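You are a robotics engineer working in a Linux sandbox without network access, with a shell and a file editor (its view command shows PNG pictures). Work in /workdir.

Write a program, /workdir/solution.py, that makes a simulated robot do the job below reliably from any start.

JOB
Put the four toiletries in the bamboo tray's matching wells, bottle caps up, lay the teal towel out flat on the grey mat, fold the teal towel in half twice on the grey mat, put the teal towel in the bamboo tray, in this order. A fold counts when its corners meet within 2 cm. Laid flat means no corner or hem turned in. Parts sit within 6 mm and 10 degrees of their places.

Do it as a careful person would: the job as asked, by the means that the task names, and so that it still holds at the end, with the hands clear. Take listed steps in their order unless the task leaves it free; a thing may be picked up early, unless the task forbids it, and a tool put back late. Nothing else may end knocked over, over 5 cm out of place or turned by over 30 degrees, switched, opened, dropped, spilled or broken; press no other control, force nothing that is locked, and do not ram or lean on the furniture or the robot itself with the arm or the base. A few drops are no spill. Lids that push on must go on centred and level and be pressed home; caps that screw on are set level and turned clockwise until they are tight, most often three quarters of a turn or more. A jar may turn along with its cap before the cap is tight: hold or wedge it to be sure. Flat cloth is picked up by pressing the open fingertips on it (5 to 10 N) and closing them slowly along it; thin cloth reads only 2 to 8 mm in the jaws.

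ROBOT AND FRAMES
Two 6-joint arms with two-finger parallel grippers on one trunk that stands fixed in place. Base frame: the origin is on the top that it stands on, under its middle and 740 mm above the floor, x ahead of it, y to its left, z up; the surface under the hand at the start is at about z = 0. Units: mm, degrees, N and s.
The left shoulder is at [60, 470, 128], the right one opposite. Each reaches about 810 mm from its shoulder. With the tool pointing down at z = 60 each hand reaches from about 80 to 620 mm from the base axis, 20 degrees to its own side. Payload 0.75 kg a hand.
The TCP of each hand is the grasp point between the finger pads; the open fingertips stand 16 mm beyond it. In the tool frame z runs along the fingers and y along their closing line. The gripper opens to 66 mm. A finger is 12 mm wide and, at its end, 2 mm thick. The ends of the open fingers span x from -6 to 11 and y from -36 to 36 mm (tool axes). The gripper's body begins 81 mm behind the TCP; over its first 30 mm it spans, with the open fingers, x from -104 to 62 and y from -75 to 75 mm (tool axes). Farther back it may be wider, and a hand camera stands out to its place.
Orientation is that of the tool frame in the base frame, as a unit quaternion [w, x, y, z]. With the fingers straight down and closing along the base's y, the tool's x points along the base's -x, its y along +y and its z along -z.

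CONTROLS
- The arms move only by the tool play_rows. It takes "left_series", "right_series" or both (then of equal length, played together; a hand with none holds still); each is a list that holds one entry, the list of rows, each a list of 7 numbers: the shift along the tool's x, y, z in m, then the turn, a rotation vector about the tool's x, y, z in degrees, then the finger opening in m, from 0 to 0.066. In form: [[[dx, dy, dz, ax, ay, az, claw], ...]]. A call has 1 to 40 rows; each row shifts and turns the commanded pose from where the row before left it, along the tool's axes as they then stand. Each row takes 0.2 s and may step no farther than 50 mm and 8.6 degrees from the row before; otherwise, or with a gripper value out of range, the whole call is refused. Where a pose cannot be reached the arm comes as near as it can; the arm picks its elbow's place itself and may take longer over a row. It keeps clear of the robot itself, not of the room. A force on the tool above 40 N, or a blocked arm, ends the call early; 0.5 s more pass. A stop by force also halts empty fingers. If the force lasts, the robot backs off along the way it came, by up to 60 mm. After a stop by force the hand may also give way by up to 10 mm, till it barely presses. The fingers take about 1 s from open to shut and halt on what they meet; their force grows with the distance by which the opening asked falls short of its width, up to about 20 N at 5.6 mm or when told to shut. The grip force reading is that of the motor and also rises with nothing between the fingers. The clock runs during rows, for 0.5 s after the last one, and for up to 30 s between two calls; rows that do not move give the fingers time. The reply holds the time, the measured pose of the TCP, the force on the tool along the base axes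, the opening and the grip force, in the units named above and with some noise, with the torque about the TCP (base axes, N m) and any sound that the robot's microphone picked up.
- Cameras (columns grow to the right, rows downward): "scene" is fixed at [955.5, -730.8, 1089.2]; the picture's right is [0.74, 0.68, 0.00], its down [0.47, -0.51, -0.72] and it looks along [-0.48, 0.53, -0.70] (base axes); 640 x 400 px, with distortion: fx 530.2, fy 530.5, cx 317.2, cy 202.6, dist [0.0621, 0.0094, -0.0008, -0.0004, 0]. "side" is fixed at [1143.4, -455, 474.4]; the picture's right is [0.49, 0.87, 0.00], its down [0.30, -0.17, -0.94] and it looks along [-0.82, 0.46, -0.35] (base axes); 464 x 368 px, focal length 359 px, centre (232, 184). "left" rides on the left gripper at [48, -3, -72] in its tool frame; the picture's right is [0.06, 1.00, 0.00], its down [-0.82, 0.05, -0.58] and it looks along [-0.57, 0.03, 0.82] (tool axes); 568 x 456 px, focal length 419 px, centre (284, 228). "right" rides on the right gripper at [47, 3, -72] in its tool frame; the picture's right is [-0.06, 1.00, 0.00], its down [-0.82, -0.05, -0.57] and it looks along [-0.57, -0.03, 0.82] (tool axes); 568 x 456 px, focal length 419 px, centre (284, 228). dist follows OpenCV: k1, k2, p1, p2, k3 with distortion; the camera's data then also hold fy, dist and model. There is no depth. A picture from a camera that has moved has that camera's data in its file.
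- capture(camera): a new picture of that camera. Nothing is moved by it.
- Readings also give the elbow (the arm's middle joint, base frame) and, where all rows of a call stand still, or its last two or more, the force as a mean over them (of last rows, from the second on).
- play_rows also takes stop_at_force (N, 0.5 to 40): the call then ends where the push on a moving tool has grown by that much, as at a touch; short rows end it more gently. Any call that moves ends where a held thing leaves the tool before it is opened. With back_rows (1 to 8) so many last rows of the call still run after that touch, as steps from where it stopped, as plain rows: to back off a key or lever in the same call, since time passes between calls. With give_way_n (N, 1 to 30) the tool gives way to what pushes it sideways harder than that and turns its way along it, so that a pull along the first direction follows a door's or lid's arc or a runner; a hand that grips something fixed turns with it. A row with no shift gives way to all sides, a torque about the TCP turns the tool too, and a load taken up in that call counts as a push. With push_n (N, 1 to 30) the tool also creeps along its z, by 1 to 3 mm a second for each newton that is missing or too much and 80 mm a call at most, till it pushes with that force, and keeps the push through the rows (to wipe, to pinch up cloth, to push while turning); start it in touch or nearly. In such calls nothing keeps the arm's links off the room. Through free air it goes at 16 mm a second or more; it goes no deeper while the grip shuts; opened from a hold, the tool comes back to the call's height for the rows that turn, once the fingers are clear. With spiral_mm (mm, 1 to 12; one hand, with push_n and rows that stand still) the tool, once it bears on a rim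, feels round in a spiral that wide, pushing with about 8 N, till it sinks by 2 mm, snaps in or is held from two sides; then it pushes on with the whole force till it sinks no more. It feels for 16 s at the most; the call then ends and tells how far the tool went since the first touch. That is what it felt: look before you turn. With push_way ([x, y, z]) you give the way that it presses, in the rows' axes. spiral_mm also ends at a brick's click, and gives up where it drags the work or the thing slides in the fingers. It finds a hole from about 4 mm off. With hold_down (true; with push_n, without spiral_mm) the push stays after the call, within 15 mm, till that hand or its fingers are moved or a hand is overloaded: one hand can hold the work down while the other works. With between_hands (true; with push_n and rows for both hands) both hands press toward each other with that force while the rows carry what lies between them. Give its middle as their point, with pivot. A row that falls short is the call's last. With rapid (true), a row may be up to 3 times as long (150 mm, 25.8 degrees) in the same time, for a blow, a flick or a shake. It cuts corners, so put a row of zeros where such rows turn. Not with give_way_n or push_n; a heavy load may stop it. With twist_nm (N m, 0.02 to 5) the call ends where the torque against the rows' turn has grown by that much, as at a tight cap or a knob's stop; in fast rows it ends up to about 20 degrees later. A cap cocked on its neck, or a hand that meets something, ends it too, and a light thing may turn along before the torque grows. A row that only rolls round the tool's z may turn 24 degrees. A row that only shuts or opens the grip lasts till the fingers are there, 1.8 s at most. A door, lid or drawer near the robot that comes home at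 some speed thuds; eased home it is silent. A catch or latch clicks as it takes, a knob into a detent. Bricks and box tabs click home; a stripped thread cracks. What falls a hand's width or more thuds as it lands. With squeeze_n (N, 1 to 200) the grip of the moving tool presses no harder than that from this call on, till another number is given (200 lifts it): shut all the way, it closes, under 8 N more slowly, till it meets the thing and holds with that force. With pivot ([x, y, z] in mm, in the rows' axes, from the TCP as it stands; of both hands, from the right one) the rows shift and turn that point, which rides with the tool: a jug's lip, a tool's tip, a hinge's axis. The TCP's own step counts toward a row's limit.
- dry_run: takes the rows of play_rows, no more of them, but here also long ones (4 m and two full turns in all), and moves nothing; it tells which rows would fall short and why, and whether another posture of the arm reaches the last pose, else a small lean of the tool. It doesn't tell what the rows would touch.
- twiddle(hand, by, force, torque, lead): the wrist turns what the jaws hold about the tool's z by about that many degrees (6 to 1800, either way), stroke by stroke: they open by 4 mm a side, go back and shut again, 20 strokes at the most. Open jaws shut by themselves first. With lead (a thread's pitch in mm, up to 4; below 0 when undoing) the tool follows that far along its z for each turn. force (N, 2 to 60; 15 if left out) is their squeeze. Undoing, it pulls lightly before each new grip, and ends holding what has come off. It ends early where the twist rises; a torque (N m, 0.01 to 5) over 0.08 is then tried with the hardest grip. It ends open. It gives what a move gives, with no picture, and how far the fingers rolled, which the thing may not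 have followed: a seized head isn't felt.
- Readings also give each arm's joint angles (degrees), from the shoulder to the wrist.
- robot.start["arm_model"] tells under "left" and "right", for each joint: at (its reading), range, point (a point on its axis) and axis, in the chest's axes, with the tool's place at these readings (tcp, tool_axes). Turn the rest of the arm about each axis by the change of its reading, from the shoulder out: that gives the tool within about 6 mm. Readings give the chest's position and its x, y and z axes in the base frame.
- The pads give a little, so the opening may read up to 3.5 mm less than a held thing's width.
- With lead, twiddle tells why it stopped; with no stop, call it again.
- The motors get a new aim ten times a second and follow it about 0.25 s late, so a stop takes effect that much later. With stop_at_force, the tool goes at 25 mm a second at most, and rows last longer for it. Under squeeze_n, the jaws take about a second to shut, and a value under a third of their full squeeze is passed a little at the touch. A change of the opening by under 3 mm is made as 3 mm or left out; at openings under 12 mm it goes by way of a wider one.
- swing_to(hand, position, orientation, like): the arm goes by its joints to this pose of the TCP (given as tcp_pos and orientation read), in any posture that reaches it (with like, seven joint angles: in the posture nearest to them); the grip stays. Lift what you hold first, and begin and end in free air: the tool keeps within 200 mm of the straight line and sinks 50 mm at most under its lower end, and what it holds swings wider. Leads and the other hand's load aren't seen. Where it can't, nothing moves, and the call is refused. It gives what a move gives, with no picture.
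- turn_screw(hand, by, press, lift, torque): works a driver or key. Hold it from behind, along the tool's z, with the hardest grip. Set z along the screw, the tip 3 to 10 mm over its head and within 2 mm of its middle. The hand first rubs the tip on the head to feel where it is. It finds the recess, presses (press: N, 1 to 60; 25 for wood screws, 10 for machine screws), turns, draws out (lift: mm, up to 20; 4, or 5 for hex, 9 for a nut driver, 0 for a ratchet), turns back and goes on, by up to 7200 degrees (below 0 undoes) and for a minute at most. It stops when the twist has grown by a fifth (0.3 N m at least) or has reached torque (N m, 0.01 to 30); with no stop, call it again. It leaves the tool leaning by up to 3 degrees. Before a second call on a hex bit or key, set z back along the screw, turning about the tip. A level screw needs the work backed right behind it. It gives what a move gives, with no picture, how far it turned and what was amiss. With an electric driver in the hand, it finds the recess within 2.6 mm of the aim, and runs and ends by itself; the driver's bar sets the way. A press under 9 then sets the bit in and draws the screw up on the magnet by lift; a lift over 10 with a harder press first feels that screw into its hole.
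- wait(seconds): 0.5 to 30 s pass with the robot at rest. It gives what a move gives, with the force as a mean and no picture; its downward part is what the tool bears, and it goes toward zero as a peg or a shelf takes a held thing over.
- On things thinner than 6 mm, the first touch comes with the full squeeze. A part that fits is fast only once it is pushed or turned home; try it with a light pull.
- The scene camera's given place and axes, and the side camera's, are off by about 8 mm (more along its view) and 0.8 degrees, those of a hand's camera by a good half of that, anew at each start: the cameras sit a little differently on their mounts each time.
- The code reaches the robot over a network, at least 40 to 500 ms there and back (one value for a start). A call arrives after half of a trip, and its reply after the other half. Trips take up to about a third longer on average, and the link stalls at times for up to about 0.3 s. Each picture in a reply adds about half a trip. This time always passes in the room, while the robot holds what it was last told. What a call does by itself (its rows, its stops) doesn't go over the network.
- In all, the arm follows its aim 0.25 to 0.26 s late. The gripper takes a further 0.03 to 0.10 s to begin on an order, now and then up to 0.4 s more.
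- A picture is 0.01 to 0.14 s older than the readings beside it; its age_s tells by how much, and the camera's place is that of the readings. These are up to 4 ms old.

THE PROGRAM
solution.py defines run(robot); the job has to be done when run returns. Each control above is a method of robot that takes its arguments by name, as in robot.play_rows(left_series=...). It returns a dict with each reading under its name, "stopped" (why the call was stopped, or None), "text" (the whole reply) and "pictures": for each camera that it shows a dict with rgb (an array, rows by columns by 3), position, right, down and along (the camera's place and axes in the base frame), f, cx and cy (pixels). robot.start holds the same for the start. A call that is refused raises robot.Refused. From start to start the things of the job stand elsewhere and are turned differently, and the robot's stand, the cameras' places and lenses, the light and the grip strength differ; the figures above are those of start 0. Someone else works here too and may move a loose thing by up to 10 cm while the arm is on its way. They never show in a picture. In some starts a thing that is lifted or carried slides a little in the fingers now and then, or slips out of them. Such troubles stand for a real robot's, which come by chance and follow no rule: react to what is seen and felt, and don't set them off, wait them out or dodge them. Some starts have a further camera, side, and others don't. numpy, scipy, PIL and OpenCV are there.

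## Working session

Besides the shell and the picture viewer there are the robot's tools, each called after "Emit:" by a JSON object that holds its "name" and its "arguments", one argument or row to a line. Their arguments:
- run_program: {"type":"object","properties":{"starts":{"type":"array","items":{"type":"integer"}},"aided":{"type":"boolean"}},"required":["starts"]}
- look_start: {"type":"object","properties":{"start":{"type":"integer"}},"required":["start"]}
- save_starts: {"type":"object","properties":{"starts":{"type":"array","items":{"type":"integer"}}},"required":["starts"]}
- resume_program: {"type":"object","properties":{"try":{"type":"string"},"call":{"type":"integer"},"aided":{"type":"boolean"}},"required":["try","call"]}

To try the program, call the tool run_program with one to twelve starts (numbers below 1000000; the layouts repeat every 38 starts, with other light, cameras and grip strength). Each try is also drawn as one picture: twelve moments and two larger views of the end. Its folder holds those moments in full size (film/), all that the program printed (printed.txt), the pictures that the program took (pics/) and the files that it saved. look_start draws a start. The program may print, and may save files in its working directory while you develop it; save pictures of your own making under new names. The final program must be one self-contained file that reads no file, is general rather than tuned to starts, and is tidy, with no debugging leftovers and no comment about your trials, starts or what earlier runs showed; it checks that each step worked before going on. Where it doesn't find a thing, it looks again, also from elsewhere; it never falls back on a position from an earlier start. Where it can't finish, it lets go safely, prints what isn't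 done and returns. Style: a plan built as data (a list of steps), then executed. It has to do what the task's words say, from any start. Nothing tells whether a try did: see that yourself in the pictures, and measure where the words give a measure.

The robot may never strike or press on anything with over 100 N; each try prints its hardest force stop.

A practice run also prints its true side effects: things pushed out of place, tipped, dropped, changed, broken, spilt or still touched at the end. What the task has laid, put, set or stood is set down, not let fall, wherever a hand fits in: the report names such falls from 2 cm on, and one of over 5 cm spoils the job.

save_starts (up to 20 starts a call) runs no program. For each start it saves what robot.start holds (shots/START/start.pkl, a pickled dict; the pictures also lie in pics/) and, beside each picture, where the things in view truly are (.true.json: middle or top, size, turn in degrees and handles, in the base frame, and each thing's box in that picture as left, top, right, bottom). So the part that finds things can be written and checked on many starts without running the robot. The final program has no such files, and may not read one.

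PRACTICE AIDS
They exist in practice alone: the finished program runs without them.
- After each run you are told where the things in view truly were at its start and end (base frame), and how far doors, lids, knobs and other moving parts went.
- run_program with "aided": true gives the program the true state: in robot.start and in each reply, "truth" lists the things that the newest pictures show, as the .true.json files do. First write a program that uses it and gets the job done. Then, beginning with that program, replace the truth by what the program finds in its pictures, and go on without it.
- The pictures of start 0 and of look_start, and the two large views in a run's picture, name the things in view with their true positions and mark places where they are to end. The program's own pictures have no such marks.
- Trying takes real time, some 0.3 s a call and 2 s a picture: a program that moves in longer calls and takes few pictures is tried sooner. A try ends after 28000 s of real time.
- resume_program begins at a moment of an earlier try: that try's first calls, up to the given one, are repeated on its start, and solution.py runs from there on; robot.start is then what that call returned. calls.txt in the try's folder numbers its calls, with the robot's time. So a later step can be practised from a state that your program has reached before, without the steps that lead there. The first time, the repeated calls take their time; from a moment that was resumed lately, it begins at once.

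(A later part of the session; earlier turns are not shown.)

```bash
cd /workdir; mkdir -p dev view; cat > dev/montage.py <<'E'
import pickle,sys,cv2,numpy as np
def mont(ims,cols,scale=1.0):
    ims=[cv2.resize(i,None,fx=scale,fy=scale,interpolation=cv2.INTER_AREA if scale<1 else cv2.INTER_CUBIC) for i in ims]
    h=max(i.shape[0] for i in ims);w=max(i.shape[1] for i in ims)
    rows=(len(ims)+cols-1)//cols
    out=np.zeros((rows*h,cols*w,3),np.uint8)
    for k,i in enumerate(ims):
        out[k//cols*h:k//cols*h+i.shape[0],k%cols*w:k%cols*w+i.shape[1]]=i
    return out
def save(p,rgb): cv2.imwrite(p,rgb[:,:,::-1])
def label(im,t):
    im=np.ascontiguousarray(im).copy();cv2.putText(im,str(t),(5,20),0,0.6,(255,255,0),2);return im
E
python3 -c "
import sys;sys.path.insert(0,'dev')
from montage import *
import json
for g in range(0,38,12):
    ims=[]
    for s in range(g,min(38,g+12)):
        d=pickle.load(open(f'shots/{s}/start.pkl','rb'))
        ims.append(label(d['pictures']['scene']['rgb'],s))
    save(f'view/scene{g}.png',mont(ims,3))
for s in range(38):
    d=pickle.load(open(f'shots/{s}/start.pkl','rb'))
    t=json.load(open(f'shots/{s}/pics/000_scene.true.json'))['things']
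    print(s,list(d['pictures']),d['left_tcp_pos'],d['right_tcp_pos'],d['pictures']['scene']['position'],d['chest position'])
    for x in t: print('    ',x['name'],x.get('centre',x.get('top')),x.get('size'),x.get('yaw'),x.get('own_corners',''),x.get('lies_open',''))
"
```

```text
0 ['scene', 'right', 'left', 'side'] [353.7, 221.4, 221.8] [333.9, -112.9, 221.1] [ 955.5 -730.8 1089.2] [-0.0, -0.1, 128.0]
     boxed soap [543.0, 242.0, 11.0] [46.0, 62.0, 22.0] 55.0  
     toothpaste carton [548.0, 405.0, 38.0] [40.0, 20.0, 75.0] -41.0  
     little shampoo bottle [562.0, 322.0, 39.0] [30.0, 30.0, 78.0] 7.0  
     little shampoo bottle [534.0, 494.0, 39.0] [30.0, 30.0, 78.0] 70.0  
     teal towel [405.0, -295.0, 21.0] None None [[426.0, -331.0, 3.0], [330.0, -385.0, 16.0], [382.0, -164.0, 3.0], [542.0, -282.0, 3.0]] 0.33
     grey mat [385.0, -30.0, 0.0] [470.0, 340.0] 90.0  
     bamboo tray [338.0, 391.0, 6.0] [196.0, 258.0] 90.0  
     bamboo tray [338.0, 360.0, 12.0] [270.0, 270.0, 24.0] 90.0  
1 ['scene', 'right', 'left', 'side'] [416.7, 286.9, 221.5] [344.5, -75.9, 220.4] [1147.1  199.5  734.2] [-0.1, -0.0, 128.0]
     boxed soap [526.0, 456.0, 11.0] [46.0, 62.0, 22.0] 27.0  
     toothpaste carton [566.0, 204.0, 38.0] [40.0, 20.0, 75.0] -102.0  
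     little shampoo bottle [520.0, 274.0, 39.0] [30.0, 30.0, 78.0] 68.0  
     little shampoo bottle [421.0, 573.0, 39.0] [30.0, 30.0, 78.0] 33.0  
     teal towel [398.0, -383.0, 21.0] None None [[405.0, -428.0, 3.0], [307.0, -450.0, 10.0], [436.0, -258.0, 3.0], [533.0, -410.0, 3.0]] 0.32
     grey mat [385.0, -30.0, 0.0] [470.0, 340.0] 90.0  
     bamboo tray [338.0, 391.0, 6.0] [196.0, 258.0] 90.0  
     bamboo tray [338.0, 360.0, 12.0] [270.0, 270.0, 24.0] 90.0  
2 ['scene', 'right', 'left', 'side'] [363.0, 205.5, 221.3] [349.6, -47.5, 220.0] [ 706.8 -458.3  931.6] [0.1, 0.1, 127.9]
     boxed soap [529.0, 256.0, 11.0] [46.0, 62.0, 22.0] 83.0  
     toothpaste carton [549.0, 385.0, 38.0] [40.0, 20.0, 75.0] 10.0  
     little shampoo bottle [357.0, 556.0, 39.0] [30.0, 30.0, 78.0] 119.0  
     little shampoo bottle [540.0, 462.0, 39.0] [30.0, 30.0, 78.0] 42.0  
     teal towel [422.0, -357.0, 21.0] None None [[448.0, -384.0, 3.0], [376.0, -462.0, 10.0], [349.0, -208.0, 3.0], [566.0, -333.0, 3.0]] 0.35
     grey mat [385.0, -30.0, 0.0] [470.0, 340.0] 90.0  
     bamboo tray [338.0, 391.0, 6.0] [196.0, 258.0] 90.0  
     bamboo tray [338.0, 360.0, 12.0] [270.0, 270.0, 24.0] 90.0  
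3 ['scene', 'right', 'left', 'side'] [312.4, 165.0, 283.8] [346.6, -66.7, 220.1] [976.7 105.8 940. ] [0.1, -0.0, 127.9]
     boxed soap [536.0, 225.0, 11.0] [46.0, 62.0, 22.0] 174.0  
     toothpaste carton [516.0, 326.0, 38.0] [40.0, 20.0, 75.0] -106.0  
     little shampoo bottle [484.0, 562.0, 39.0] [30.0, 30.0, 78.0] -95.0  
     little shampoo bottle [523.0, 493.0, 39.0] [30.0, 30.0, 78.0] -88.0  
     teal towel [416.0, -374.0, 20.0] None None [[431.0, -411.0, 2.0], [329.0, -455.0, 19.0], [398.0, -223.0, 3.0], [560.0, -387.0, 3.0]] 0.34
     grey mat [385.0, -30.0, 0.0] [470.0, 340.0] 90.0  
     bamboo tray [338.0, 391.0, 6.0] [196.0, 258.0] 90.0  
     bamboo tray [338.0, 360.0, 12.0] [270.0, 270.0, 24.0] 90.0  
4 ['scene', 'right', 'left', 'side'] [317.4, 153.7, 221.4] [319.1, -149.0, 221.0] [ 932.3 -217.4  994.5] [-0.1, 0.1, 128.1]
     boxed soap [573.0, 216.0, 11.0] [46.0, 62.0, 22.0] -23.0  
     toothpaste carton [592.0, 471.0, 38.0] [40.0, 20.0, 75.0] 156.0  
     little shampoo bottle [613.0, 358.0, 39.0] [30.0, 30.0, 78.0] -162.0  
     little shampoo bottle [560.0, 286.0, 39.0] [30.0, 30.0, 78.0] 9.0  
     teal towel [461.0, -357.0, 21.0] None None [[486.0, -393.0, 3.0], [401.0, -457.0, 14.0], [407.0, -224.0, 3.0], [603.0, -326.0, 3.0]] 0.32
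     grey mat [435.0, -80.0, 0.0] [470.0, 340.0] 90.0  
     bamboo tray [388.0, 341.0, 6.0] [196.0, 258.0] 90.0  
     bamboo tray [388.0, 310.0, 12.0] [270.0, 270.0, 24.0] 90.0  
5 ['scene', 'right', 'left', 'side'] [318.2, 151.6, 221.8] [327.8, -129.8, 221.3] [842.9 379.8 983.9] [0.1, 0.0, 127.9]
     boxed soap [615.0, 204.0, 11.0] [46.0, 62.0, 22.0] 178.0  
     toothpaste carton [609.0, 432.0, 38.0] [40.0, 20.0, 75.0] -91.0  
     little shampoo bottle [412.0, 536.0, 39.0] [30.0, 30.0, 78.0] -54.0  
     little shampoo bottle [587.0, 331.0, 39.0] [30.0, 30.0, 78.0] -168.0  
     teal towel [485.0, -437.0, 21.0] None None [[510.0, -472.0, 3.0], [436.0, -540.0, 9.0], [452.0, -307.0, 3.0], [611.0, -411.0, 3.0]] 0.31
     grey mat [435.0, -80.0, 0.0] [470.0, 340.0] 90.0  
     bamboo tray [388.0, 341.0, 6.0] [196.0, 258.0] 90.0  
     bamboo tray [388.0, 310.0, 12.0] [270.0, 270.0, 24.0] 90.0  
6 ['scene', 'right', 'left', 'side'] [316.3, 156.5, 266.8] [320.8, -146.9, 222.0] [1447.9  194.6  987.3] [0.0, 0.0, 128.1]
     boxed soap [567.0, 199.0, 11.0] [46.0, 62.0, 22.0] 173.0  
     toothpaste carton [596.0, 340.0, 38.0] [40.0, 20.0, 75.0] -178.0  
     little shampoo bottle [415.0, 507.0, 39.0] [30.0, 30.0, 78.0] 162.0  
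     little shampoo bottle [596.0, 483.0, 39.0] [30.0, 30.0, 78.0] -140.0  
     teal towel [431.0, -429.0, 20.0] None None [[432.0, -471.0, 3.0], [323.0, -478.0, 17.0], [480.0, -307.0, 3.0], [565.0, -487.0, 3.0]] 0.33
     grey mat [435.0, -80.0, 0.0] [470.0, 340.0] 90.0  
     bamboo tray [388.0, 341.0, 6.0] [196.0, 258.0] 90.0  
     bamboo tray [388.0, 310.0, 12.0] [270.0, 270.0, 24.0] 90.0  
7 ['scene', 'right', 'left', 'side'] [400.7, 324.8, 221.8] [281.1, -64.2, 254.6] [1054.9  -96.1  808.9] [-0.0, -0.1, 128.1]
     boxed soap [515.0, 319.0, 11.0] [46.0, 62.0, 22.0] -174.0  
     toothpaste carton [574.0, 289.0, 38.0] [40.0, 20.0, 75.0] -91.0  
     little shampoo bottle [527.0, 391.0, 39.0] [30.0, 30.0, 78.0] 71.0  
     little shampoo bottle [531.0, 471.0, 39.0] [30.0, 30.0, 78.0] -24.0  
     teal towel [401.0, -281.0, 19.0] None None [[432.0, -308.0, 2.0], [349.0, -385.0, 14.0], [343.0, -155.0, 3.0], [539.0, -232.0, 3.0]] 0.34
     grey mat [385.0, 20.0, 0.0] [470.0, 340.0] 90.0  
     bamboo tray [338.0, 441.0, 6.0] [196.0, 258.0] 90.0  
     bamboo tray [338.0, 410.0, 12.0] [270.0, 270.0, 24.0] 90.0  
8 ['scene', 'right', 'left', 'side'] [330.8, 122.7, 257.9] [317.1, -155.5, 270.1] [ 894.7 -349.8  941.7] [-0.0, 0.0, 128.0]
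     boxed soap [591.0, 198.0, 11.0] [46.0, 62.0, 22.0] 161.0  
     toothpaste carton [559.0, 296.0, 38.0] [40.0, 20.0, 75.0] 75.0  
     little shampoo bottle [634.0, 280.0, 39.0] [30.0, 30.0, 78.0] 179.0  
     little shampoo bottle [554.0, 366.0, 39.0] [30.0, 30.0, 78.0] 87.0  
     teal towel [484.0, -451.0, 21.0] None None [[511.0, -483.0, 3.0], [427.0, -553.0, 16.0], [446.0, -323.0, 3.0], [613.0, -423.0, 3.0]] 0.32
     grey mat [435.0, -80.0, 0.0] [470.0, 340.0] 90.0  
     bamboo tray [388.0, 341.0, 6.0] [196.0, 258.0] 90.0  
     bamboo tray [388.0, 310.0, 12.0] [270.0, 270.0, 24.0] 90.0  
9 ['scene', 'right', 'left', 'side'] [291.8, 200.4, 304.5] [347.3, -64.1, 219.9] [1099.7   -3.9  796.2] [-0.1, -0.0, 128.2]
     boxed soap [537.0, 223.0, 11.0] [46.0, 62.0, 22.0] -68.0  
     toothpaste carton [520.0, 398.0, 38.0] [40.0, 20.0, 75.0] 166.0  
     little shampoo bottle [433.0, 551.0, 39.0] [30.0, 30.0, 78.0] -137.0  
     little shampoo bottle [557.0, 465.0, 39.0] [30.0, 30.0, 78.0] -144.0  
     teal towel [429.0, -360.0, 22.0] None None [[443.0, -400.0, 3.0], [343.0, -438.0, 13.0], [443.0, -230.0, 3.0], [545.0, -376.0, 4.0]] 0.3
     grey mat [385.0, -30.0, 0.0] [470.0, 340.0] 90.0  
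     bamboo tray [338.0, 391.0, 6.0] [196.0, 258.0] 90.0  
     bamboo tray [338.0, 360.0, 12.0] [270.0, 270.0, 24.0] 90.0  
10 ['scene', 'right', 'left', 'side'] [358.8, 213.1, 222.1] [285.8, -43.5, 241.8] [1041.1  333.6  858.6] [0.2, -0.1, 128.0]
     boxed soap [518.0, 402.0, 11.0] [46.0, 62.0, 22.0] 2.0  
     toothpaste carton [553.0, 293.0, 38.0] [40.0, 20.0, 75.0] 72.0  
     little shampoo bottle [466.0, 529.0, 39.0] [30.0, 30.0, 78.0] -1.0  
     little shampoo bottle [528.0, 565.0, 39.0] [30.0, 30.0, 78.0] -25.0  
     teal towel [429.0, -368.0, 22.0] None None [[458.0, -401.0, 3.0], [375.0, -468.0, 11.0], [402.0, -242.0, 3.0], [545.0, -331.0, 4.0]] 0.31
     grey mat [385.0, -30.0, 0.0] [470.0, 340.0] 90.0  
     bamboo tray [338.0, 391.0, 6.0] [196.0, 258.0] 90.0  
     bamboo tray [338.0, 360.0, 12.0] [270.0, 270.0, 24.0] 90.0  
11 ['scene', 'right', 'left', 'side'] [331.1, 121.7, 221.1] [338.0, -101.7, 247.0] [ 914.9 -434.3  899.7] [-0.1, 0.0, 128.0]
     boxed soap [573.0, 194.0, 11.0] [46.0, 62.0, 22.0] 26.0  
     toothpaste carton [540.0, 486.0, 38.0] [40.0, 20.0, 75.0] 141.0  
     little shampoo bottle [556.0, 293.0, 39.0] [30.0, 30.0, 78.0] -102.0  
     little shampoo bottle [620.0, 361.0, 39.0] [30.0, 30.0, 78.0] 45.0  
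     teal towel [402.0, -459.0, 22.0] None None [[429.0, -487.0, 3.0], [353.0, -562.0, 14.0], [361.0, -335.0, 3.0], [542.0, -417.0, 3.0]] 0.31
     grey mat [435.0, -80.0, 0.0] [470.0, 340.0] 90.0  
     bamboo tray [388.0, 341.0, 6.0] [196.0, 258.0] 90.0  
     bamboo tray [388.0, 310.0, 12.0] [270.0, 270.0, 24.0] 90.0  
12 ['scene', 'right', 'left', 'side'] [356.3, 216.8, 221.6] [337.6, -102.1, 220.9] [739.  471.5 931.9] [0.0, 0.0, 128.0]
     boxed soap [522.0, 299.0, 11.0] [46.0, 62.0, 22.0] -1.0  
     toothpaste carton [570.0, 363.0, 38.0] [40.0, 20.0, 75.0] 164.0  
     little shampoo bottle [579.0, 417.0, 39.0] [30.0, 30.0, 78.0] -163.0  
     little shampoo bottle [509.0, 385.0, 39.0] [30.0, 30.0, 78.0] -173.0  
     teal towel [328.0, -377.0, 20.0] None None [[341.0, -417.0, 3.0], [249.0, -453.0, 5.0], [346.0, -240.0, 3.0], [463.0, -390.0, 3.0]] 0.32
     grey mat [385.0, -30.0, 0.0] [470.0, 340.0] 90.0  
     bamboo tray [338.0, 391.0, 6.0] [196.0, 258.0] 90.0  
     bamboo tray [338.0, 360.0, 12.0] [270.0, 270.0, 24.0] 90.0  
13 ['scene', 'right', 'left', 'side'] [314.8, 159.7, 290.9] [329.1, -125.3, 244.1] [1016.3  246.5  875.7] [-0.1, -0.0, 127.9]
     boxed soap [555.0, 222.0, 11.0] [46.0, 62.0, 22.0] -180.0  
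     toothpaste carton [534.0, 308.0, 38.0] [40.0, 20.0, 75.0] -19.0  
     little shampoo bottle [551.0, 422.0, 39.0] [30.0, 30.0, 78.0] -107.0  
     little shampoo bottle [561.0, 492.0, 39.0] [30.0, 30.0, 78.0] 123.0  
     teal towel [414.0, -422.0, 20.0] None None [[439.0, -445.0, 2.0], [372.0, -528.0, 14.0], [358.0, -302.0, 3.0], [548.0, -373.0, 3.0]] 0.33
     grey mat [385.0, -30.0, 0.0] [470.0, 340.0] 90.0  
     bamboo tray [338.0, 391.0, 6.0] [196.0, 258.0] 90.0  
     bamboo tray [338.0, 360.0, 12.0] [270.0, 270.0, 24.0] 90.0  
14 ['scene', 'right', 'left', 'side'] [295.7, 193.2, 268.9] [346.1, -68.0, 220.2] [ 923.5 -285.9  885.5] [0.0, -0.2, 128.1]
     boxed soap [548.0, 263.0, 11.0] [46.0, 62.0, 22.0] -179.0  
     toothpaste carton [512.0, 335.0, 38.0] [40.0, 20.0, 75.0] -106.0  
     little shampoo bottle [569.0, 342.0, 39.0] [30.0, 30.0, 78.0] -5.0  
     little shampoo bottle [540.0, 421.0, 39.0] [30.0, 30.0, 78.0] -162.0  
     teal towel [420.0, -324.0, 20.0] None None [[441.0, -356.0, 2.0], [377.0, -429.0, 8.0], [354.0, -182.0, 3.0], [546.0, -299.0, 3.0]] 0.33
     grey mat [385.0, -30.0, 0.0] [470.0, 340.0] 90.0  
     bamboo tray [338.0, 391.0, 6.0] [196.0, 258.0] 90.0  
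     bamboo tray [338.0, 360.0, 12.0] [270.0, 270.0, 24.0] 90.0  
15 ['scene', 'right', 'left', 'side'] [286.1, 206.9, 314.7] [339.9, -91.5, 220.6] [ 910.6 -507.9  808.5] [0.1, 0.0, 127.9]
     boxed soap [558.0, 245.0, 11.0] [46.0, 62.0, 22.0] 129.0  
     toothpaste carton [535.0, 377.0, 38.0] [40.0, 20.0, 75.0] -65.0  
     little shampoo bottle [541.0, 574.0, 39.0] [30.0, 30.0, 78.0] -134.0  
     little shampoo bottle [551.0, 453.0, 39.0] [30.0, 30.0, 78.0] -52.0  
     teal towel [368.0, -375.0, 20.0] None None [[407.0, -400.0, 3.0], [326.0, -482.0, 14.0], [319.0, -255.0, 3.0], [500.0, -320.0, 3.0]] 0.32
     grey mat [385.0, -30.0, 0.0] [470.0, 340.0] 90.0  
     bamboo tray [338.0, 391.0, 6.0] [196.0, 258.0] 90.0  
     bamboo tray [338.0, 360.0, 12.0] [270.0, 270.0, 24.0] 90.0  
16 ['scene', 'right', 'left', 'side'] [309.1, 171.4, 245.4] [279.0, -72.7, 277.5] [1419.9  -10.3 1011.3] [-0.1, -0.0, 128.0]
     boxed soap [571.0, 288.0, 11.0] [46.0, 62.0, 22.0] -166.0  
     toothpaste carton [597.0, 462.0, 38.0] [40.0, 20.0, 75.0] -74.0  
     little shampoo bottle [620.0, 177.0, 39.0] [30.0, 30.0, 78.0] 121.0  
     little shampoo bottle [561.0, 383.0, 39.0] [30.0, 30.0, 78.0] 68.0  
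     teal towel [479.0, -379.0, 20.0] None None [[504.0, -406.0, 3.0], [422.0, -474.0, 7.0], [441.0, -225.0, 3.0], [621.0, -367.0, 3.0]] 0.32
     grey mat [435.0, -30.0, 0.0] [470.0, 340.0] 90.0  
     bamboo tray [388.0, 391.0, 6.0] [196.0, 258.0] 90.0  
     bamboo tray [388.0, 360.0, 12.0] [270.0, 270.0, 24.0] 90.0  
17 ['scene', 'right', 'left', 'side'] [313.1, 163.7, 288.9] [320.9, -146.0, 221.6] [ 962.2 -587.6  745.9] [-0.1, -0.1, 128.0]
     boxed soap [573.0, 166.0, 11.0] [46.0, 62.0, 22.0] 67.0  
     toothpaste carton [598.0, 327.0, 38.0] [40.0, 20.0, 75.0] -10.0  
     little shampoo bottle [593.0, 430.0, 39.0] [30.0, 30.0, 78.0] -84.0  
     little shampoo bottle [615.0, 261.0, 39.0] [30.0, 30.0, 78.0] -2.0  
     teal towel [383.0, -447.0, 20.0] None None [[409.0, -480.0, 3.0], [339.0, -554.0, 7.0], [323.0, -324.0, 3.0], [531.0, -405.0, 3.0]] 0.36
     grey mat [435.0, -80.0, 0.0] [470.0, 340.0] 90.0  
     bamboo tray [388.0, 341.0, 6.0] [196.0, 258.0] 90.0  
     bamboo tray [388.0, 310.0, 12.0] [270.0, 270.0, 24.0] 90.0  
18 ['scene', 'right', 'left', 'side'] [377.4, 314.5, 274.3] [346.2, -68.3, 220.3] [1082.8 -115.4  854. ] [0.1, -0.0, 128.0]
     boxed soap [590.0, 323.0, 11.0] [46.0, 62.0, 22.0] -71.0  
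     toothpaste carton [564.0, 557.0, 38.0] [40.0, 20.0, 75.0] -123.0  
     little shampoo bottle [568.0, 424.0, 39.0] [30.0, 30.0, 78.0] 43.0  
     little shampoo bottle [627.0, 421.0, 39.0] [30.0, 30.0, 78.0] -91.0  
     teal towel [460.0, -328.0, 20.0] None None [[494.0, -359.0, 3.0], [412.0, -432.0, 10.0], [410.0, -202.0, 3.0], [600.0, -278.0, 3.0]] 0.33
     grey mat [435.0, 20.0, 0.0] [470.0, 340.0] 90.0  
     bamboo tray [388.0, 441.0, 6.0] [196.0, 258.0] 90.0  
     bamboo tray [388.0, 410.0, 12.0] [270.0, 270.0, 24.0] 90.0  
19 ['scene', 'right', 'left', 'side'] [310.3, 280.9, 327.9] [351.9, -31.1, 219.8] [928.  575.4 873.9] [0.1, 0.1, 128.0]
     boxed soap [538.0, 274.0, 11.0] [46.0, 62.0, 22.0] -163.0  
     toothpaste carton [549.0, 423.0, 38.0] [40.0, 20.0, 75.0] -18.0  
     little shampoo bottle [559.0, 560.0, 39.0] [30.0, 30.0, 78.0] -107.0  
     little shampoo bottle [378.0, 626.0, 39.0] [30.0, 30.0, 78.0] 42.0  
     teal towel [346.0, -261.0, 19.0] None None [[379.0, -282.0, 2.0], [318.0, -373.0, 10.0], [296.0, -140.0, 3.0], [473.0, -186.0, 3.0]] 0.33
     grey mat [385.0, 20.0, 0.0] [470.0, 340.0] 90.0  
     bamboo tray [338.0, 441.0, 6.0] [196.0, 258.0] 90.0  
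     bamboo tray [338.0, 410.0, 12.0] [270.0, 270.0, 24.0] 90.0  
20 ['scene', 'right', 'left', 'side'] [356.0, 217.7, 221.7] [337.6, -101.9, 220.6] [1100.3  238.2  824.2] [0.1, 0.1, 128.2]
     boxed soap [569.0, 210.0, 11.0] [46.0, 62.0, 22.0] -12.0  
     toothpaste carton [573.0, 290.0, 38.0] [40.0, 20.0, 75.0] 55.0  
     little shampoo bottle [591.0, 417.0, 39.0] [30.0, 30.0, 78.0] 145.0  
     little shampoo bottle [561.0, 483.0, 39.0] [30.0, 30.0, 78.0] 151.0  
     teal towel [461.0, -415.0, 21.0] None None [[496.0, -434.0, 3.0], [441.0, -525.0, 9.0], [397.0, -298.0, 3.0], [582.0, -345.0, 3.0]] 0.31
     grey mat [435.0, -80.0, 0.0] [470.0, 340.0] 90.0  
     bamboo tray [388.0, 341.0, 6.0] [196.0, 258.0] 90.0  
     bamboo tray [388.0, 310.0, 12.0] [270.0, 270.0, 24.0] 90.0  
21 ['scene', 'right', 'left', 'side'] [384.6, 241.8, 221.7] [341.0, -89.8, 220.7] [1019.9 -648.9 1128.8] [-0.0, -0.0, 128.1]
     boxed soap [604.0, 229.0, 11.0] [46.0, 62.0, 22.0] 127.0  
     toothpaste carton [572.0, 313.0, 38.0] [40.0, 20.0, 75.0] 72.0  
     little shampoo bottle [508.0, 560.0, 39.0] [30.0, 30.0, 78.0] -158.0  
     little shampoo bottle [599.0, 508.0, 39.0] [30.0, 30.0, 78.0] 91.0  
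     teal towel [459.0, -411.0, 21.0] None None [[496.0, -436.0, 3.0], [427.0, -521.0, 13.0], [416.0, -291.0, 3.0], [595.0, -363.0, 3.0]] 0.31
     grey mat [435.0, -30.0, 0.0] [470.0, 340.0] 90.0  
     bamboo tray [388.0, 391.0, 6.0] [196.0, 258.0] 90.0  
     bamboo tray [388.0, 360.0, 12.0] [270.0, 270.0, 24.0] 90.0  
22 ['scene', 'right', 'left', 'side'] [298.2, 190.0, 255.2] [347.8, -59.8, 220.1] [1146.9 -245.   678.8] [-0.0, -0.2, 128.1]
     boxed soap [543.0, 278.0, 11.0] [46.0, 62.0, 22.0] -138.0  
     toothpaste carton [511.0, 497.0, 38.0] [40.0, 20.0, 75.0] -110.0  
     little shampoo bottle [442.0, 582.0, 39.0] [30.0, 30.0, 78.0] 46.0  
     little shampoo bottle [538.0, 359.0, 39.0] [30.0, 30.0, 78.0] -111.0  
     teal towel [424.0, -343.0, 20.0] None None [[451.0, -366.0, 3.0], [388.0, -448.0, 8.0], [359.0, -223.0, 3.0], [555.0, -296.0, 3.0]] 0.31
     grey mat [385.0, -30.0, 0.0] [470.0, 340.0] 90.0  
     bamboo tray [338.0, 391.0, 6.0] [196.0, 258.0] 90.0  
     bamboo tray [338.0, 360.0, 12.0] [270.0, 270.0, 24.0] 90.0  
23 ['scene', 'right', 'left', 'side'] [326.7, 134.4, 275.4] [323.8, -139.5, 221.4] [833.4 406.3 963.3] [-0.0, 0.0, 127.9]
     boxed soap [590.0, 233.0, 11.0] [46.0, 62.0, 22.0] -174.0  
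     toothpaste carton [599.0, 332.0, 38.0] [40.0, 20.0, 75.0] -179.0  
     little shampoo bottle [566.0, 477.0, 39.0] [30.0, 30.0, 78.0] 104.0  
     little shampoo bottle [583.0, 401.0, 39.0] [30.0, 30.0, 78.0] -91.0  
     teal towel [391.0, -408.0, 20.0] None None [[404.0, -452.0, 3.0], [308.0, -484.0, 8.0], [391.0, -258.0, 3.0], [525.0, -431.0, 3.0]] 0.34
     grey mat [435.0, -80.0, 0.0] [470.0, 340.0] 90.0  
     bamboo tray [388.0, 341.0, 6.0] [196.0, 258.0] 90.0  
     bamboo tray [388.0, 310.0, 12.0] [270.0, 270.0, 24.0] 90.0  
24 ['scene', 'right', 'left', 'side'] [328.3, 128.7, 221.3] [326.1, -135.5, 221.3] [1186.5  -56.9  750.2] [0.0, 0.0, 128.1]
     boxed soap [587.0, 204.0, 11.0] [46.0, 62.0, 22.0] 164.0  
     toothpaste carton [429.0, 537.0, 38.0] [40.0, 20.0, 75.0] 144.0  
     little shampoo bottle [560.0, 432.0, 39.0] [30.0, 30.0, 78.0] -12.0  
     little shampoo bottle [576.0, 332.0, 39.0] [30.0, 30.0, 78.0] -89.0  
     teal towel [399.0, -403.0, 20.0] None None [[427.0, -431.0, 3.0], [360.0, -513.0, 16.0], [344.0, -287.0, 3.0], [534.0, -332.0, 5.0]] 0.33
     grey mat [435.0, -80.0, 0.0] [470.0, 340.0] 90.0  
     bamboo tray [388.0, 341.0, 6.0] [196.0, 258.0] 90.0  
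     bamboo tray [388.0, 310.0, 12.0] [270.0, 270.0, 24.0] 90.0  
25 ['scene', 'right', 'left', 'side'] [314.5, 160.5, 267.7] [338.7, -99.1, 244.5] [ 773.2 -657.9  795.6] [-0.1, -0.1, 128.0]
     boxed soap [565.0, 237.0, 11.0] [46.0, 62.0, 22.0] -5.0  
     toothpaste carton [458.0, 536.0, 38.0] [40.0, 20.0, 75.0] -37.0  
     little shampoo bottle [628.0, 216.0, 39.0] [30.0, 30.0, 78.0] 138.0  
     little shampoo bottle [588.0, 384.0, 39.0] [30.0, 30.0, 78.0] -22.0  
     teal towel [443.0, -355.0, 21.0] None None [[472.0, -383.0, 3.0], [405.0, -462.0, 11.0], [388.0, -227.0, 3.0], [566.0, -297.0, 3.0]] 0.32
     grey mat [435.0, -80.0, 0.0] [470.0, 340.0] 90.0  
     bamboo tray [388.0, 341.0, 6.0] [196.0, 258.0] 90.0  
     bamboo tray [388.0, 310.0, 12.0] [270.0, 270.0, 24.0] 90.0  
26 ['scene', 'right', 'left', 'side'] [311.1, 167.7, 276.1] [268.4, -105.3, 270.7] [ 923.  -439.4  918.3] [0.1, 0.1, 128.0]
     boxed soap [586.0, 168.0, 11.0] [46.0, 62.0, 22.0] 39.0  
     toothpaste carton [616.0, 270.0, 38.0] [40.0, 20.0, 75.0] 162.0  
     little shampoo bottle [606.0, 477.0, 39.0] [30.0, 30.0, 78.0] -22.0  
     little shampoo bottle [582.0, 338.0, 39.0] [30.0, 30.0, 78.0] -127.0  
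     teal towel [385.0, -356.0, 20.0] None None [[407.0, -393.0, 3.0], [303.0, -448.0, 21.0], [357.0, -215.0, 3.0], [516.0, -336.0, 3.0]] 0.33
     grey mat [435.0, -80.0, 0.0] [470.0, 340.0] 90.0  
     bamboo tray [388.0, 341.0, 6.0] [196.0, 258.0] 90.0  
     bamboo tray [388.0, 310.0, 12.0] [270.0, 270.0, 24.0] 90.0  
27 ['scene', 'right', 'left', 'side'] [392.0, 369.2, 222.1] [344.5, -74.5, 219.9] [1004.7 -307.1  857.8] [-0.0, -0.1, 127.9]
     boxed soap [599.0, 287.0, 11.0] [46.0, 62.0, 22.0] -82.0  
     toothpaste carton [595.0, 409.0, 38.0] [40.0, 20.0, 75.0] -36.0  
     little shampoo bottle [569.0, 500.0, 39.0] [30.0, 30.0, 78.0] 177.0  
     little shampoo bottle [469.0, 628.0, 39.0] [30.0, 30.0, 78.0] 161.0  
     teal towel [444.0, -298.0, 21.0] None None [[475.0, -319.0, 3.0], [413.0, -407.0, 14.0], [385.0, -176.0, 3.0], [578.0, -245.0, 3.0]] 0.31
     grey mat [435.0, 20.0, 0.0] [470.0, 340.0] 90.0  
     bamboo tray [388.0, 441.0, 6.0] [196.0, 258.0] 90.0  
     bamboo tray [388.0, 410.0, 12.0] [270.0, 270.0, 24.0] 90.0  
28 ['scene', 'right', 'left', 'side'] [306.8, 284.3, 297.2] [288.7, -14.5, 219.9] [ 871.5 -592.4  685.1] [0.1, 0.0, 127.9]
     boxed soap [530.0, 334.0, 11.0] [46.0, 62.0, 22.0] -65.0  
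     toothpaste carton [530.0, 628.0, 38.0] [40.0, 20.0, 75.0] -156.0  
     little shampoo bottle [512.0, 517.0, 39.0] [30.0, 30.0, 78.0] -173.0  
     little shampoo bottle [534.0, 440.0, 39.0] [30.0, 30.0, 78.0] 144.0  
     teal towel [340.0, -344.0, 20.0] None None [[363.0, -382.0, 3.0], [259.0, -434.0, 17.0], [321.0, -210.0, 4.0], [477.0, -330.0, 3.0]] 0.33
     grey mat [385.0, 20.0, 0.0] [470.0, 340.0] 90.0  
     bamboo tray [338.0, 441.0, 6.0] [196.0, 258.0] 90.0  
     bamboo tray [338.0, 410.0, 12.0] [270.0, 270.0, 24.0] 90.0  
29 ['scene', 'right', 'left', 'side'] [313.9, 160.9, 253.8] [337.6, -101.8, 253.9] [1066.   261.7  834.2] [0.2, -0.1, 127.8]
     boxed soap [571.0, 202.0, 11.0] [46.0, 62.0, 22.0] -173.0  
     toothpaste carton [576.0, 279.0, 38.0] [40.0, 20.0, 75.0] 122.0  
     little shampoo bottle [482.0, 505.0, 39.0] [30.0, 30.0, 78.0] 121.0  
     little shampoo bottle [579.0, 471.0, 39.0] [30.0, 30.0, 78.0] 105.0  
     teal towel [456.0, -472.0, 20.0] None None [[483.0, -505.0, 3.0], [415.0, -578.0, 7.0], [401.0, -345.0, 3.0], [601.0, -418.0, 3.0]] 0.35
     grey mat [435.0, -80.0, 0.0] [470.0, 340.0] 90.0  
     bamboo tray [388.0, 341.0, 6.0] [196.0, 258.0] 90.0  
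     bamboo tray [388.0, 310.0, 12.0] [270.0, 270.0, 24.0] 90.0  
30 ['scene', 'right', 'left', 'side'] [309.8, 170.8, 284.0] [340.4, -90.7, 220.6] [ 826.7 -657.3  788.3] [0.1, 0.0, 128.0]
     boxed soap [568.0, 205.0, 11.0] [46.0, 62.0, 22.0] 176.0  
     toothpaste carton [603.0, 295.0, 38.0] [40.0, 20.0, 75.0] 137.0  
     little shampoo bottle [549.0, 518.0, 39.0] [30.0, 30.0, 78.0] -135.0  
     little shampoo bottle [604.0, 379.0, 39.0] [30.0, 30.0, 78.0] -76.0  
     teal towel [461.0, -388.0, 20.0] None None [[486.0, -422.0, 3.0], [404.0, -488.0, 12.0], [427.0, -250.0, 3.0], [596.0, -361.0, 3.0]] 0.32
     grey mat [435.0, -80.0, 0.0] [470.0, 340.0] 90.0  
     bamboo tray [388.0, 341.0, 6.0] [196.0, 258.0] 90.0  
     bamboo tray [388.0, 310.0, 12.0] [270.0, 270.0, 24.0] 90.0  
31 ['scene', 'right', 'left', 'side'] [287.5, 206.4, 275.9] [350.9, -36.4, 219.7] [1288.2  275.5 1122.8] [-0.1, 0.0, 128.2]
     boxed soap [532.0, 303.0, 11.0] [46.0, 62.0, 22.0] -136.0  
     toothpaste carton [526.0, 558.0, 38.0] [40.0, 20.0, 75.0] -31.0  
     little shampoo bottle [460.0, 597.0, 39.0] [30.0, 30.0, 78.0] -82.0  
     little shampoo bottle [531.0, 381.0, 39.0] [30.0, 30.0, 78.0] 8.0  
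     teal towel [385.0, -242.0, 20.0] None None [[399.0, -282.0, 3.0], [299.0, -322.0, 13.0], [394.0, -112.0, 4.0], [536.0, -252.0, 3.0]] 0.34
     grey mat [385.0, 20.0, 0.0] [470.0, 340.0] 90.0  
     bamboo tray [338.0, 441.0, 6.0] [196.0, 258.0] 90.0  
     bamboo tray [338.0, 410.0, 12.0] [270.0, 270.0, 24.0] 90.0  
32 ['scene', 'right', 'left', 'side'] [347.3, 232.5, 254.3] [348.8, -54.6, 219.8] [ 824.1 -551.6  796.5] [0.1, -0.1, 128.2]
     boxed soap [577.0, 331.0, 11.0] [46.0, 62.0, 22.0] 141.0  
     toothpaste carton [631.0, 453.0, 38.0] [40.0, 20.0, 75.0] 94.0  
     little shampoo bottle [583.0, 448.0, 39.0] [30.0, 30.0, 78.0] 113.0  
     little shampoo bottle [575.0, 546.0, 39.0] [30.0, 30.0, 78.0] 21.0  
     teal towel [427.0, -330.0, 20.0] None None [[438.0, -371.0, 3.0], [335.0, -399.0, 14.0], [450.0, -201.0, 3.0], [566.0, -355.0, 3.0]] 0.33
     grey mat [435.0, 20.0, 0.0] [470.0, 340.0] 90.0  
     bamboo tray [388.0, 441.0, 6.0] [196.0, 258.0] 90.0  
     bamboo tray [388.0, 410.0, 12.0] [270.0, 270.0, 24.0] 90.0  
33 ['scene', 'right', 'left', 'side'] [396.3, 326.2, 243.8] [279.9, -69.5, 276.7] [ 764.4 -477.4  910.7] [0.1, 0.1, 128.0]
     boxed soap [495.0, 203.0, 11.0] [46.0, 62.0, 22.0] -13.0  
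     toothpaste carton [578.0, 601.0, 38.0] [40.0, 20.0, 75.0] 80.0  
     little shampoo bottle [613.0, 275.0, 39.0] [30.0, 30.0, 78.0] -55.0  
     little shampoo bottle [592.0, 530.0, 39.0] [30.0, 30.0, 78.0] 107.0  
     teal towel [401.0, -327.0, 20.0] None None [[406.0, -362.0, 3.0], [298.0, -379.0, 10.0], [431.0, -192.0, 3.0], [532.0, -369.0, 3.0]] 0.33
     grey mat [435.0, 20.0, 0.0] [470.0, 340.0] 90.0  
     bamboo tray [388.0, 441.0, 6.0] [196.0, 258.0] 90.0  
     bamboo tray [388.0, 410.0, 12.0] [270.0, 270.0, 24.0] 90.0  
34 ['scene', 'right', 'left', 'side'] [308.8, 170.9, 250.8] [274.7, -88.0, 263.4] [1041.7 -380.1  828.8] [0.1, 0.0, 128.3]
     boxed soap [579.0, 219.0, 11.0] [46.0, 62.0, 22.0] 159.0  
     toothpaste carton [553.0, 474.0, 38.0] [40.0, 20.0, 75.0] -91.0  
     little shampoo bottle [588.0, 563.0, 39.0] [30.0, 30.0, 78.0] 42.0  
     little shampoo bottle [632.0, 361.0, 39.0] [30.0, 30.0, 78.0] 108.0  
     teal towel [395.0, -310.0, 20.0] None None [[423.0, -337.0, 3.0], [349.0, -417.0, 13.0], [347.0, -190.0, 3.0], [532.0, -260.0, 3.0]] 0.33
     grey mat [435.0, -30.0, 0.0] [470.0, 340.0] 90.0  
     bamboo tray [388.0, 391.0, 6.0] [196.0, 258.0] 90.0  
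     bamboo tray [388.0, 360.0, 12.0] [270.0, 270.0, 24.0] 90.0  
35 ['scene', 'right', 'left', 'side'] [307.9, 172.9, 253.5] [331.4, -119.8, 220.6] [ 995.4 -557.3  761.3] [0.1, 0.0, 128.0]
     boxed soap [580.0, 166.0, 11.0] [46.0, 62.0, 22.0] 118.0  
     toothpaste carton [593.0, 336.0, 38.0] [40.0, 20.0, 75.0] 122.0  
     little shampoo bottle [603.0, 466.0, 39.0] [30.0, 30.0, 78.0] -49.0  
     little shampoo bottle [594.0, 245.0, 39.0] [30.0, 30.0, 78.0] -4.0  
     teal towel [364.0, -398.0, 21.0] None None [[394.0, -422.0, 3.0], [329.0, -506.0, 10.0], [311.0, -279.0, 3.0], [497.0, -347.0, 3.0]] 0.32
     grey mat [435.0, -80.0, 0.0] [470.0, 340.0] 90.0  
     bamboo tray [388.0, 341.0, 6.0] [196.0, 258.0] 90.0  
     bamboo tray [388.0, 310.0, 12.0] [270.0, 270.0, 24.0] 90.0  
36 ['scene', 'right', 'left', 'side'] [273.3, 224.9, 329.1] [347.3, -60.3, 219.8] [1010.7  552.5  826.6] [0.1, -0.1, 128.1]
     boxed soap [575.0, 338.0, 11.0] [46.0, 62.0, 22.0] -165.0  
     toothpaste carton [569.0, 477.0, 38.0] [40.0, 20.0, 75.0] -50.0  
     little shampoo bottle [472.0, 612.0, 39.0] [30.0, 30.0, 78.0] 63.0  
     little shampoo bottle [589.0, 576.0, 39.0] [30.0, 30.0, 78.0] 53.0  
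     teal towel [409.0, -322.0, 20.0] None None [[419.0, -361.0, 3.0], [322.0, -397.0, 6.0], [413.0, -166.0, 5.0], [550.0, -352.0, 3.0]] 0.34
     grey mat [435.0, 20.0, 0.0] [470.0, 340.0] 90.0  
     bamboo tray [388.0, 441.0, 6.0] [196.0, 258.0] 90.0  
     bamboo tray [388.0, 410.0, 12.0] [270.0, 270.0, 24.0] 90.0  
37 ['scene', 'right', 'left', 'side'] [366.8, 198.4, 221.1] [278.7, -75.2, 267.5] [1175.  -416.6  662.5] [0.0, 0.1, 128.0]
     boxed soap [582.0, 243.0, 11.0] [46.0, 62.0, 22.0] 155.0  
     toothpaste carton [584.0, 319.0, 38.0] [40.0, 20.0, 75.0] 86.0  
     little shampoo bottle [595.0, 397.0, 39.0] [30.0, 30.0, 78.0] 160.0  
     little shampoo bottle [604.0, 491.0, 39.0] [30.0, 30.0, 78.0] 48.0  
     teal towel [414.0, -447.0, 21.0] None None [[432.0, -490.0, 3.0], [335.0, -526.0, 5.0], [414.0, -295.0, 5.0], [553.0, -458.0, 3.0]] 0.33
     grey mat [435.0, -80.0, 0.0] [470.0, 340.0] 90.0  
     bamboo tray [388.0, 341.0, 6.0] [196.0, 258.0] 90.0  
     bamboo tray [388.0, 310.0, 12.0] [270.0, 270.0, 24.0] 90.0  
```

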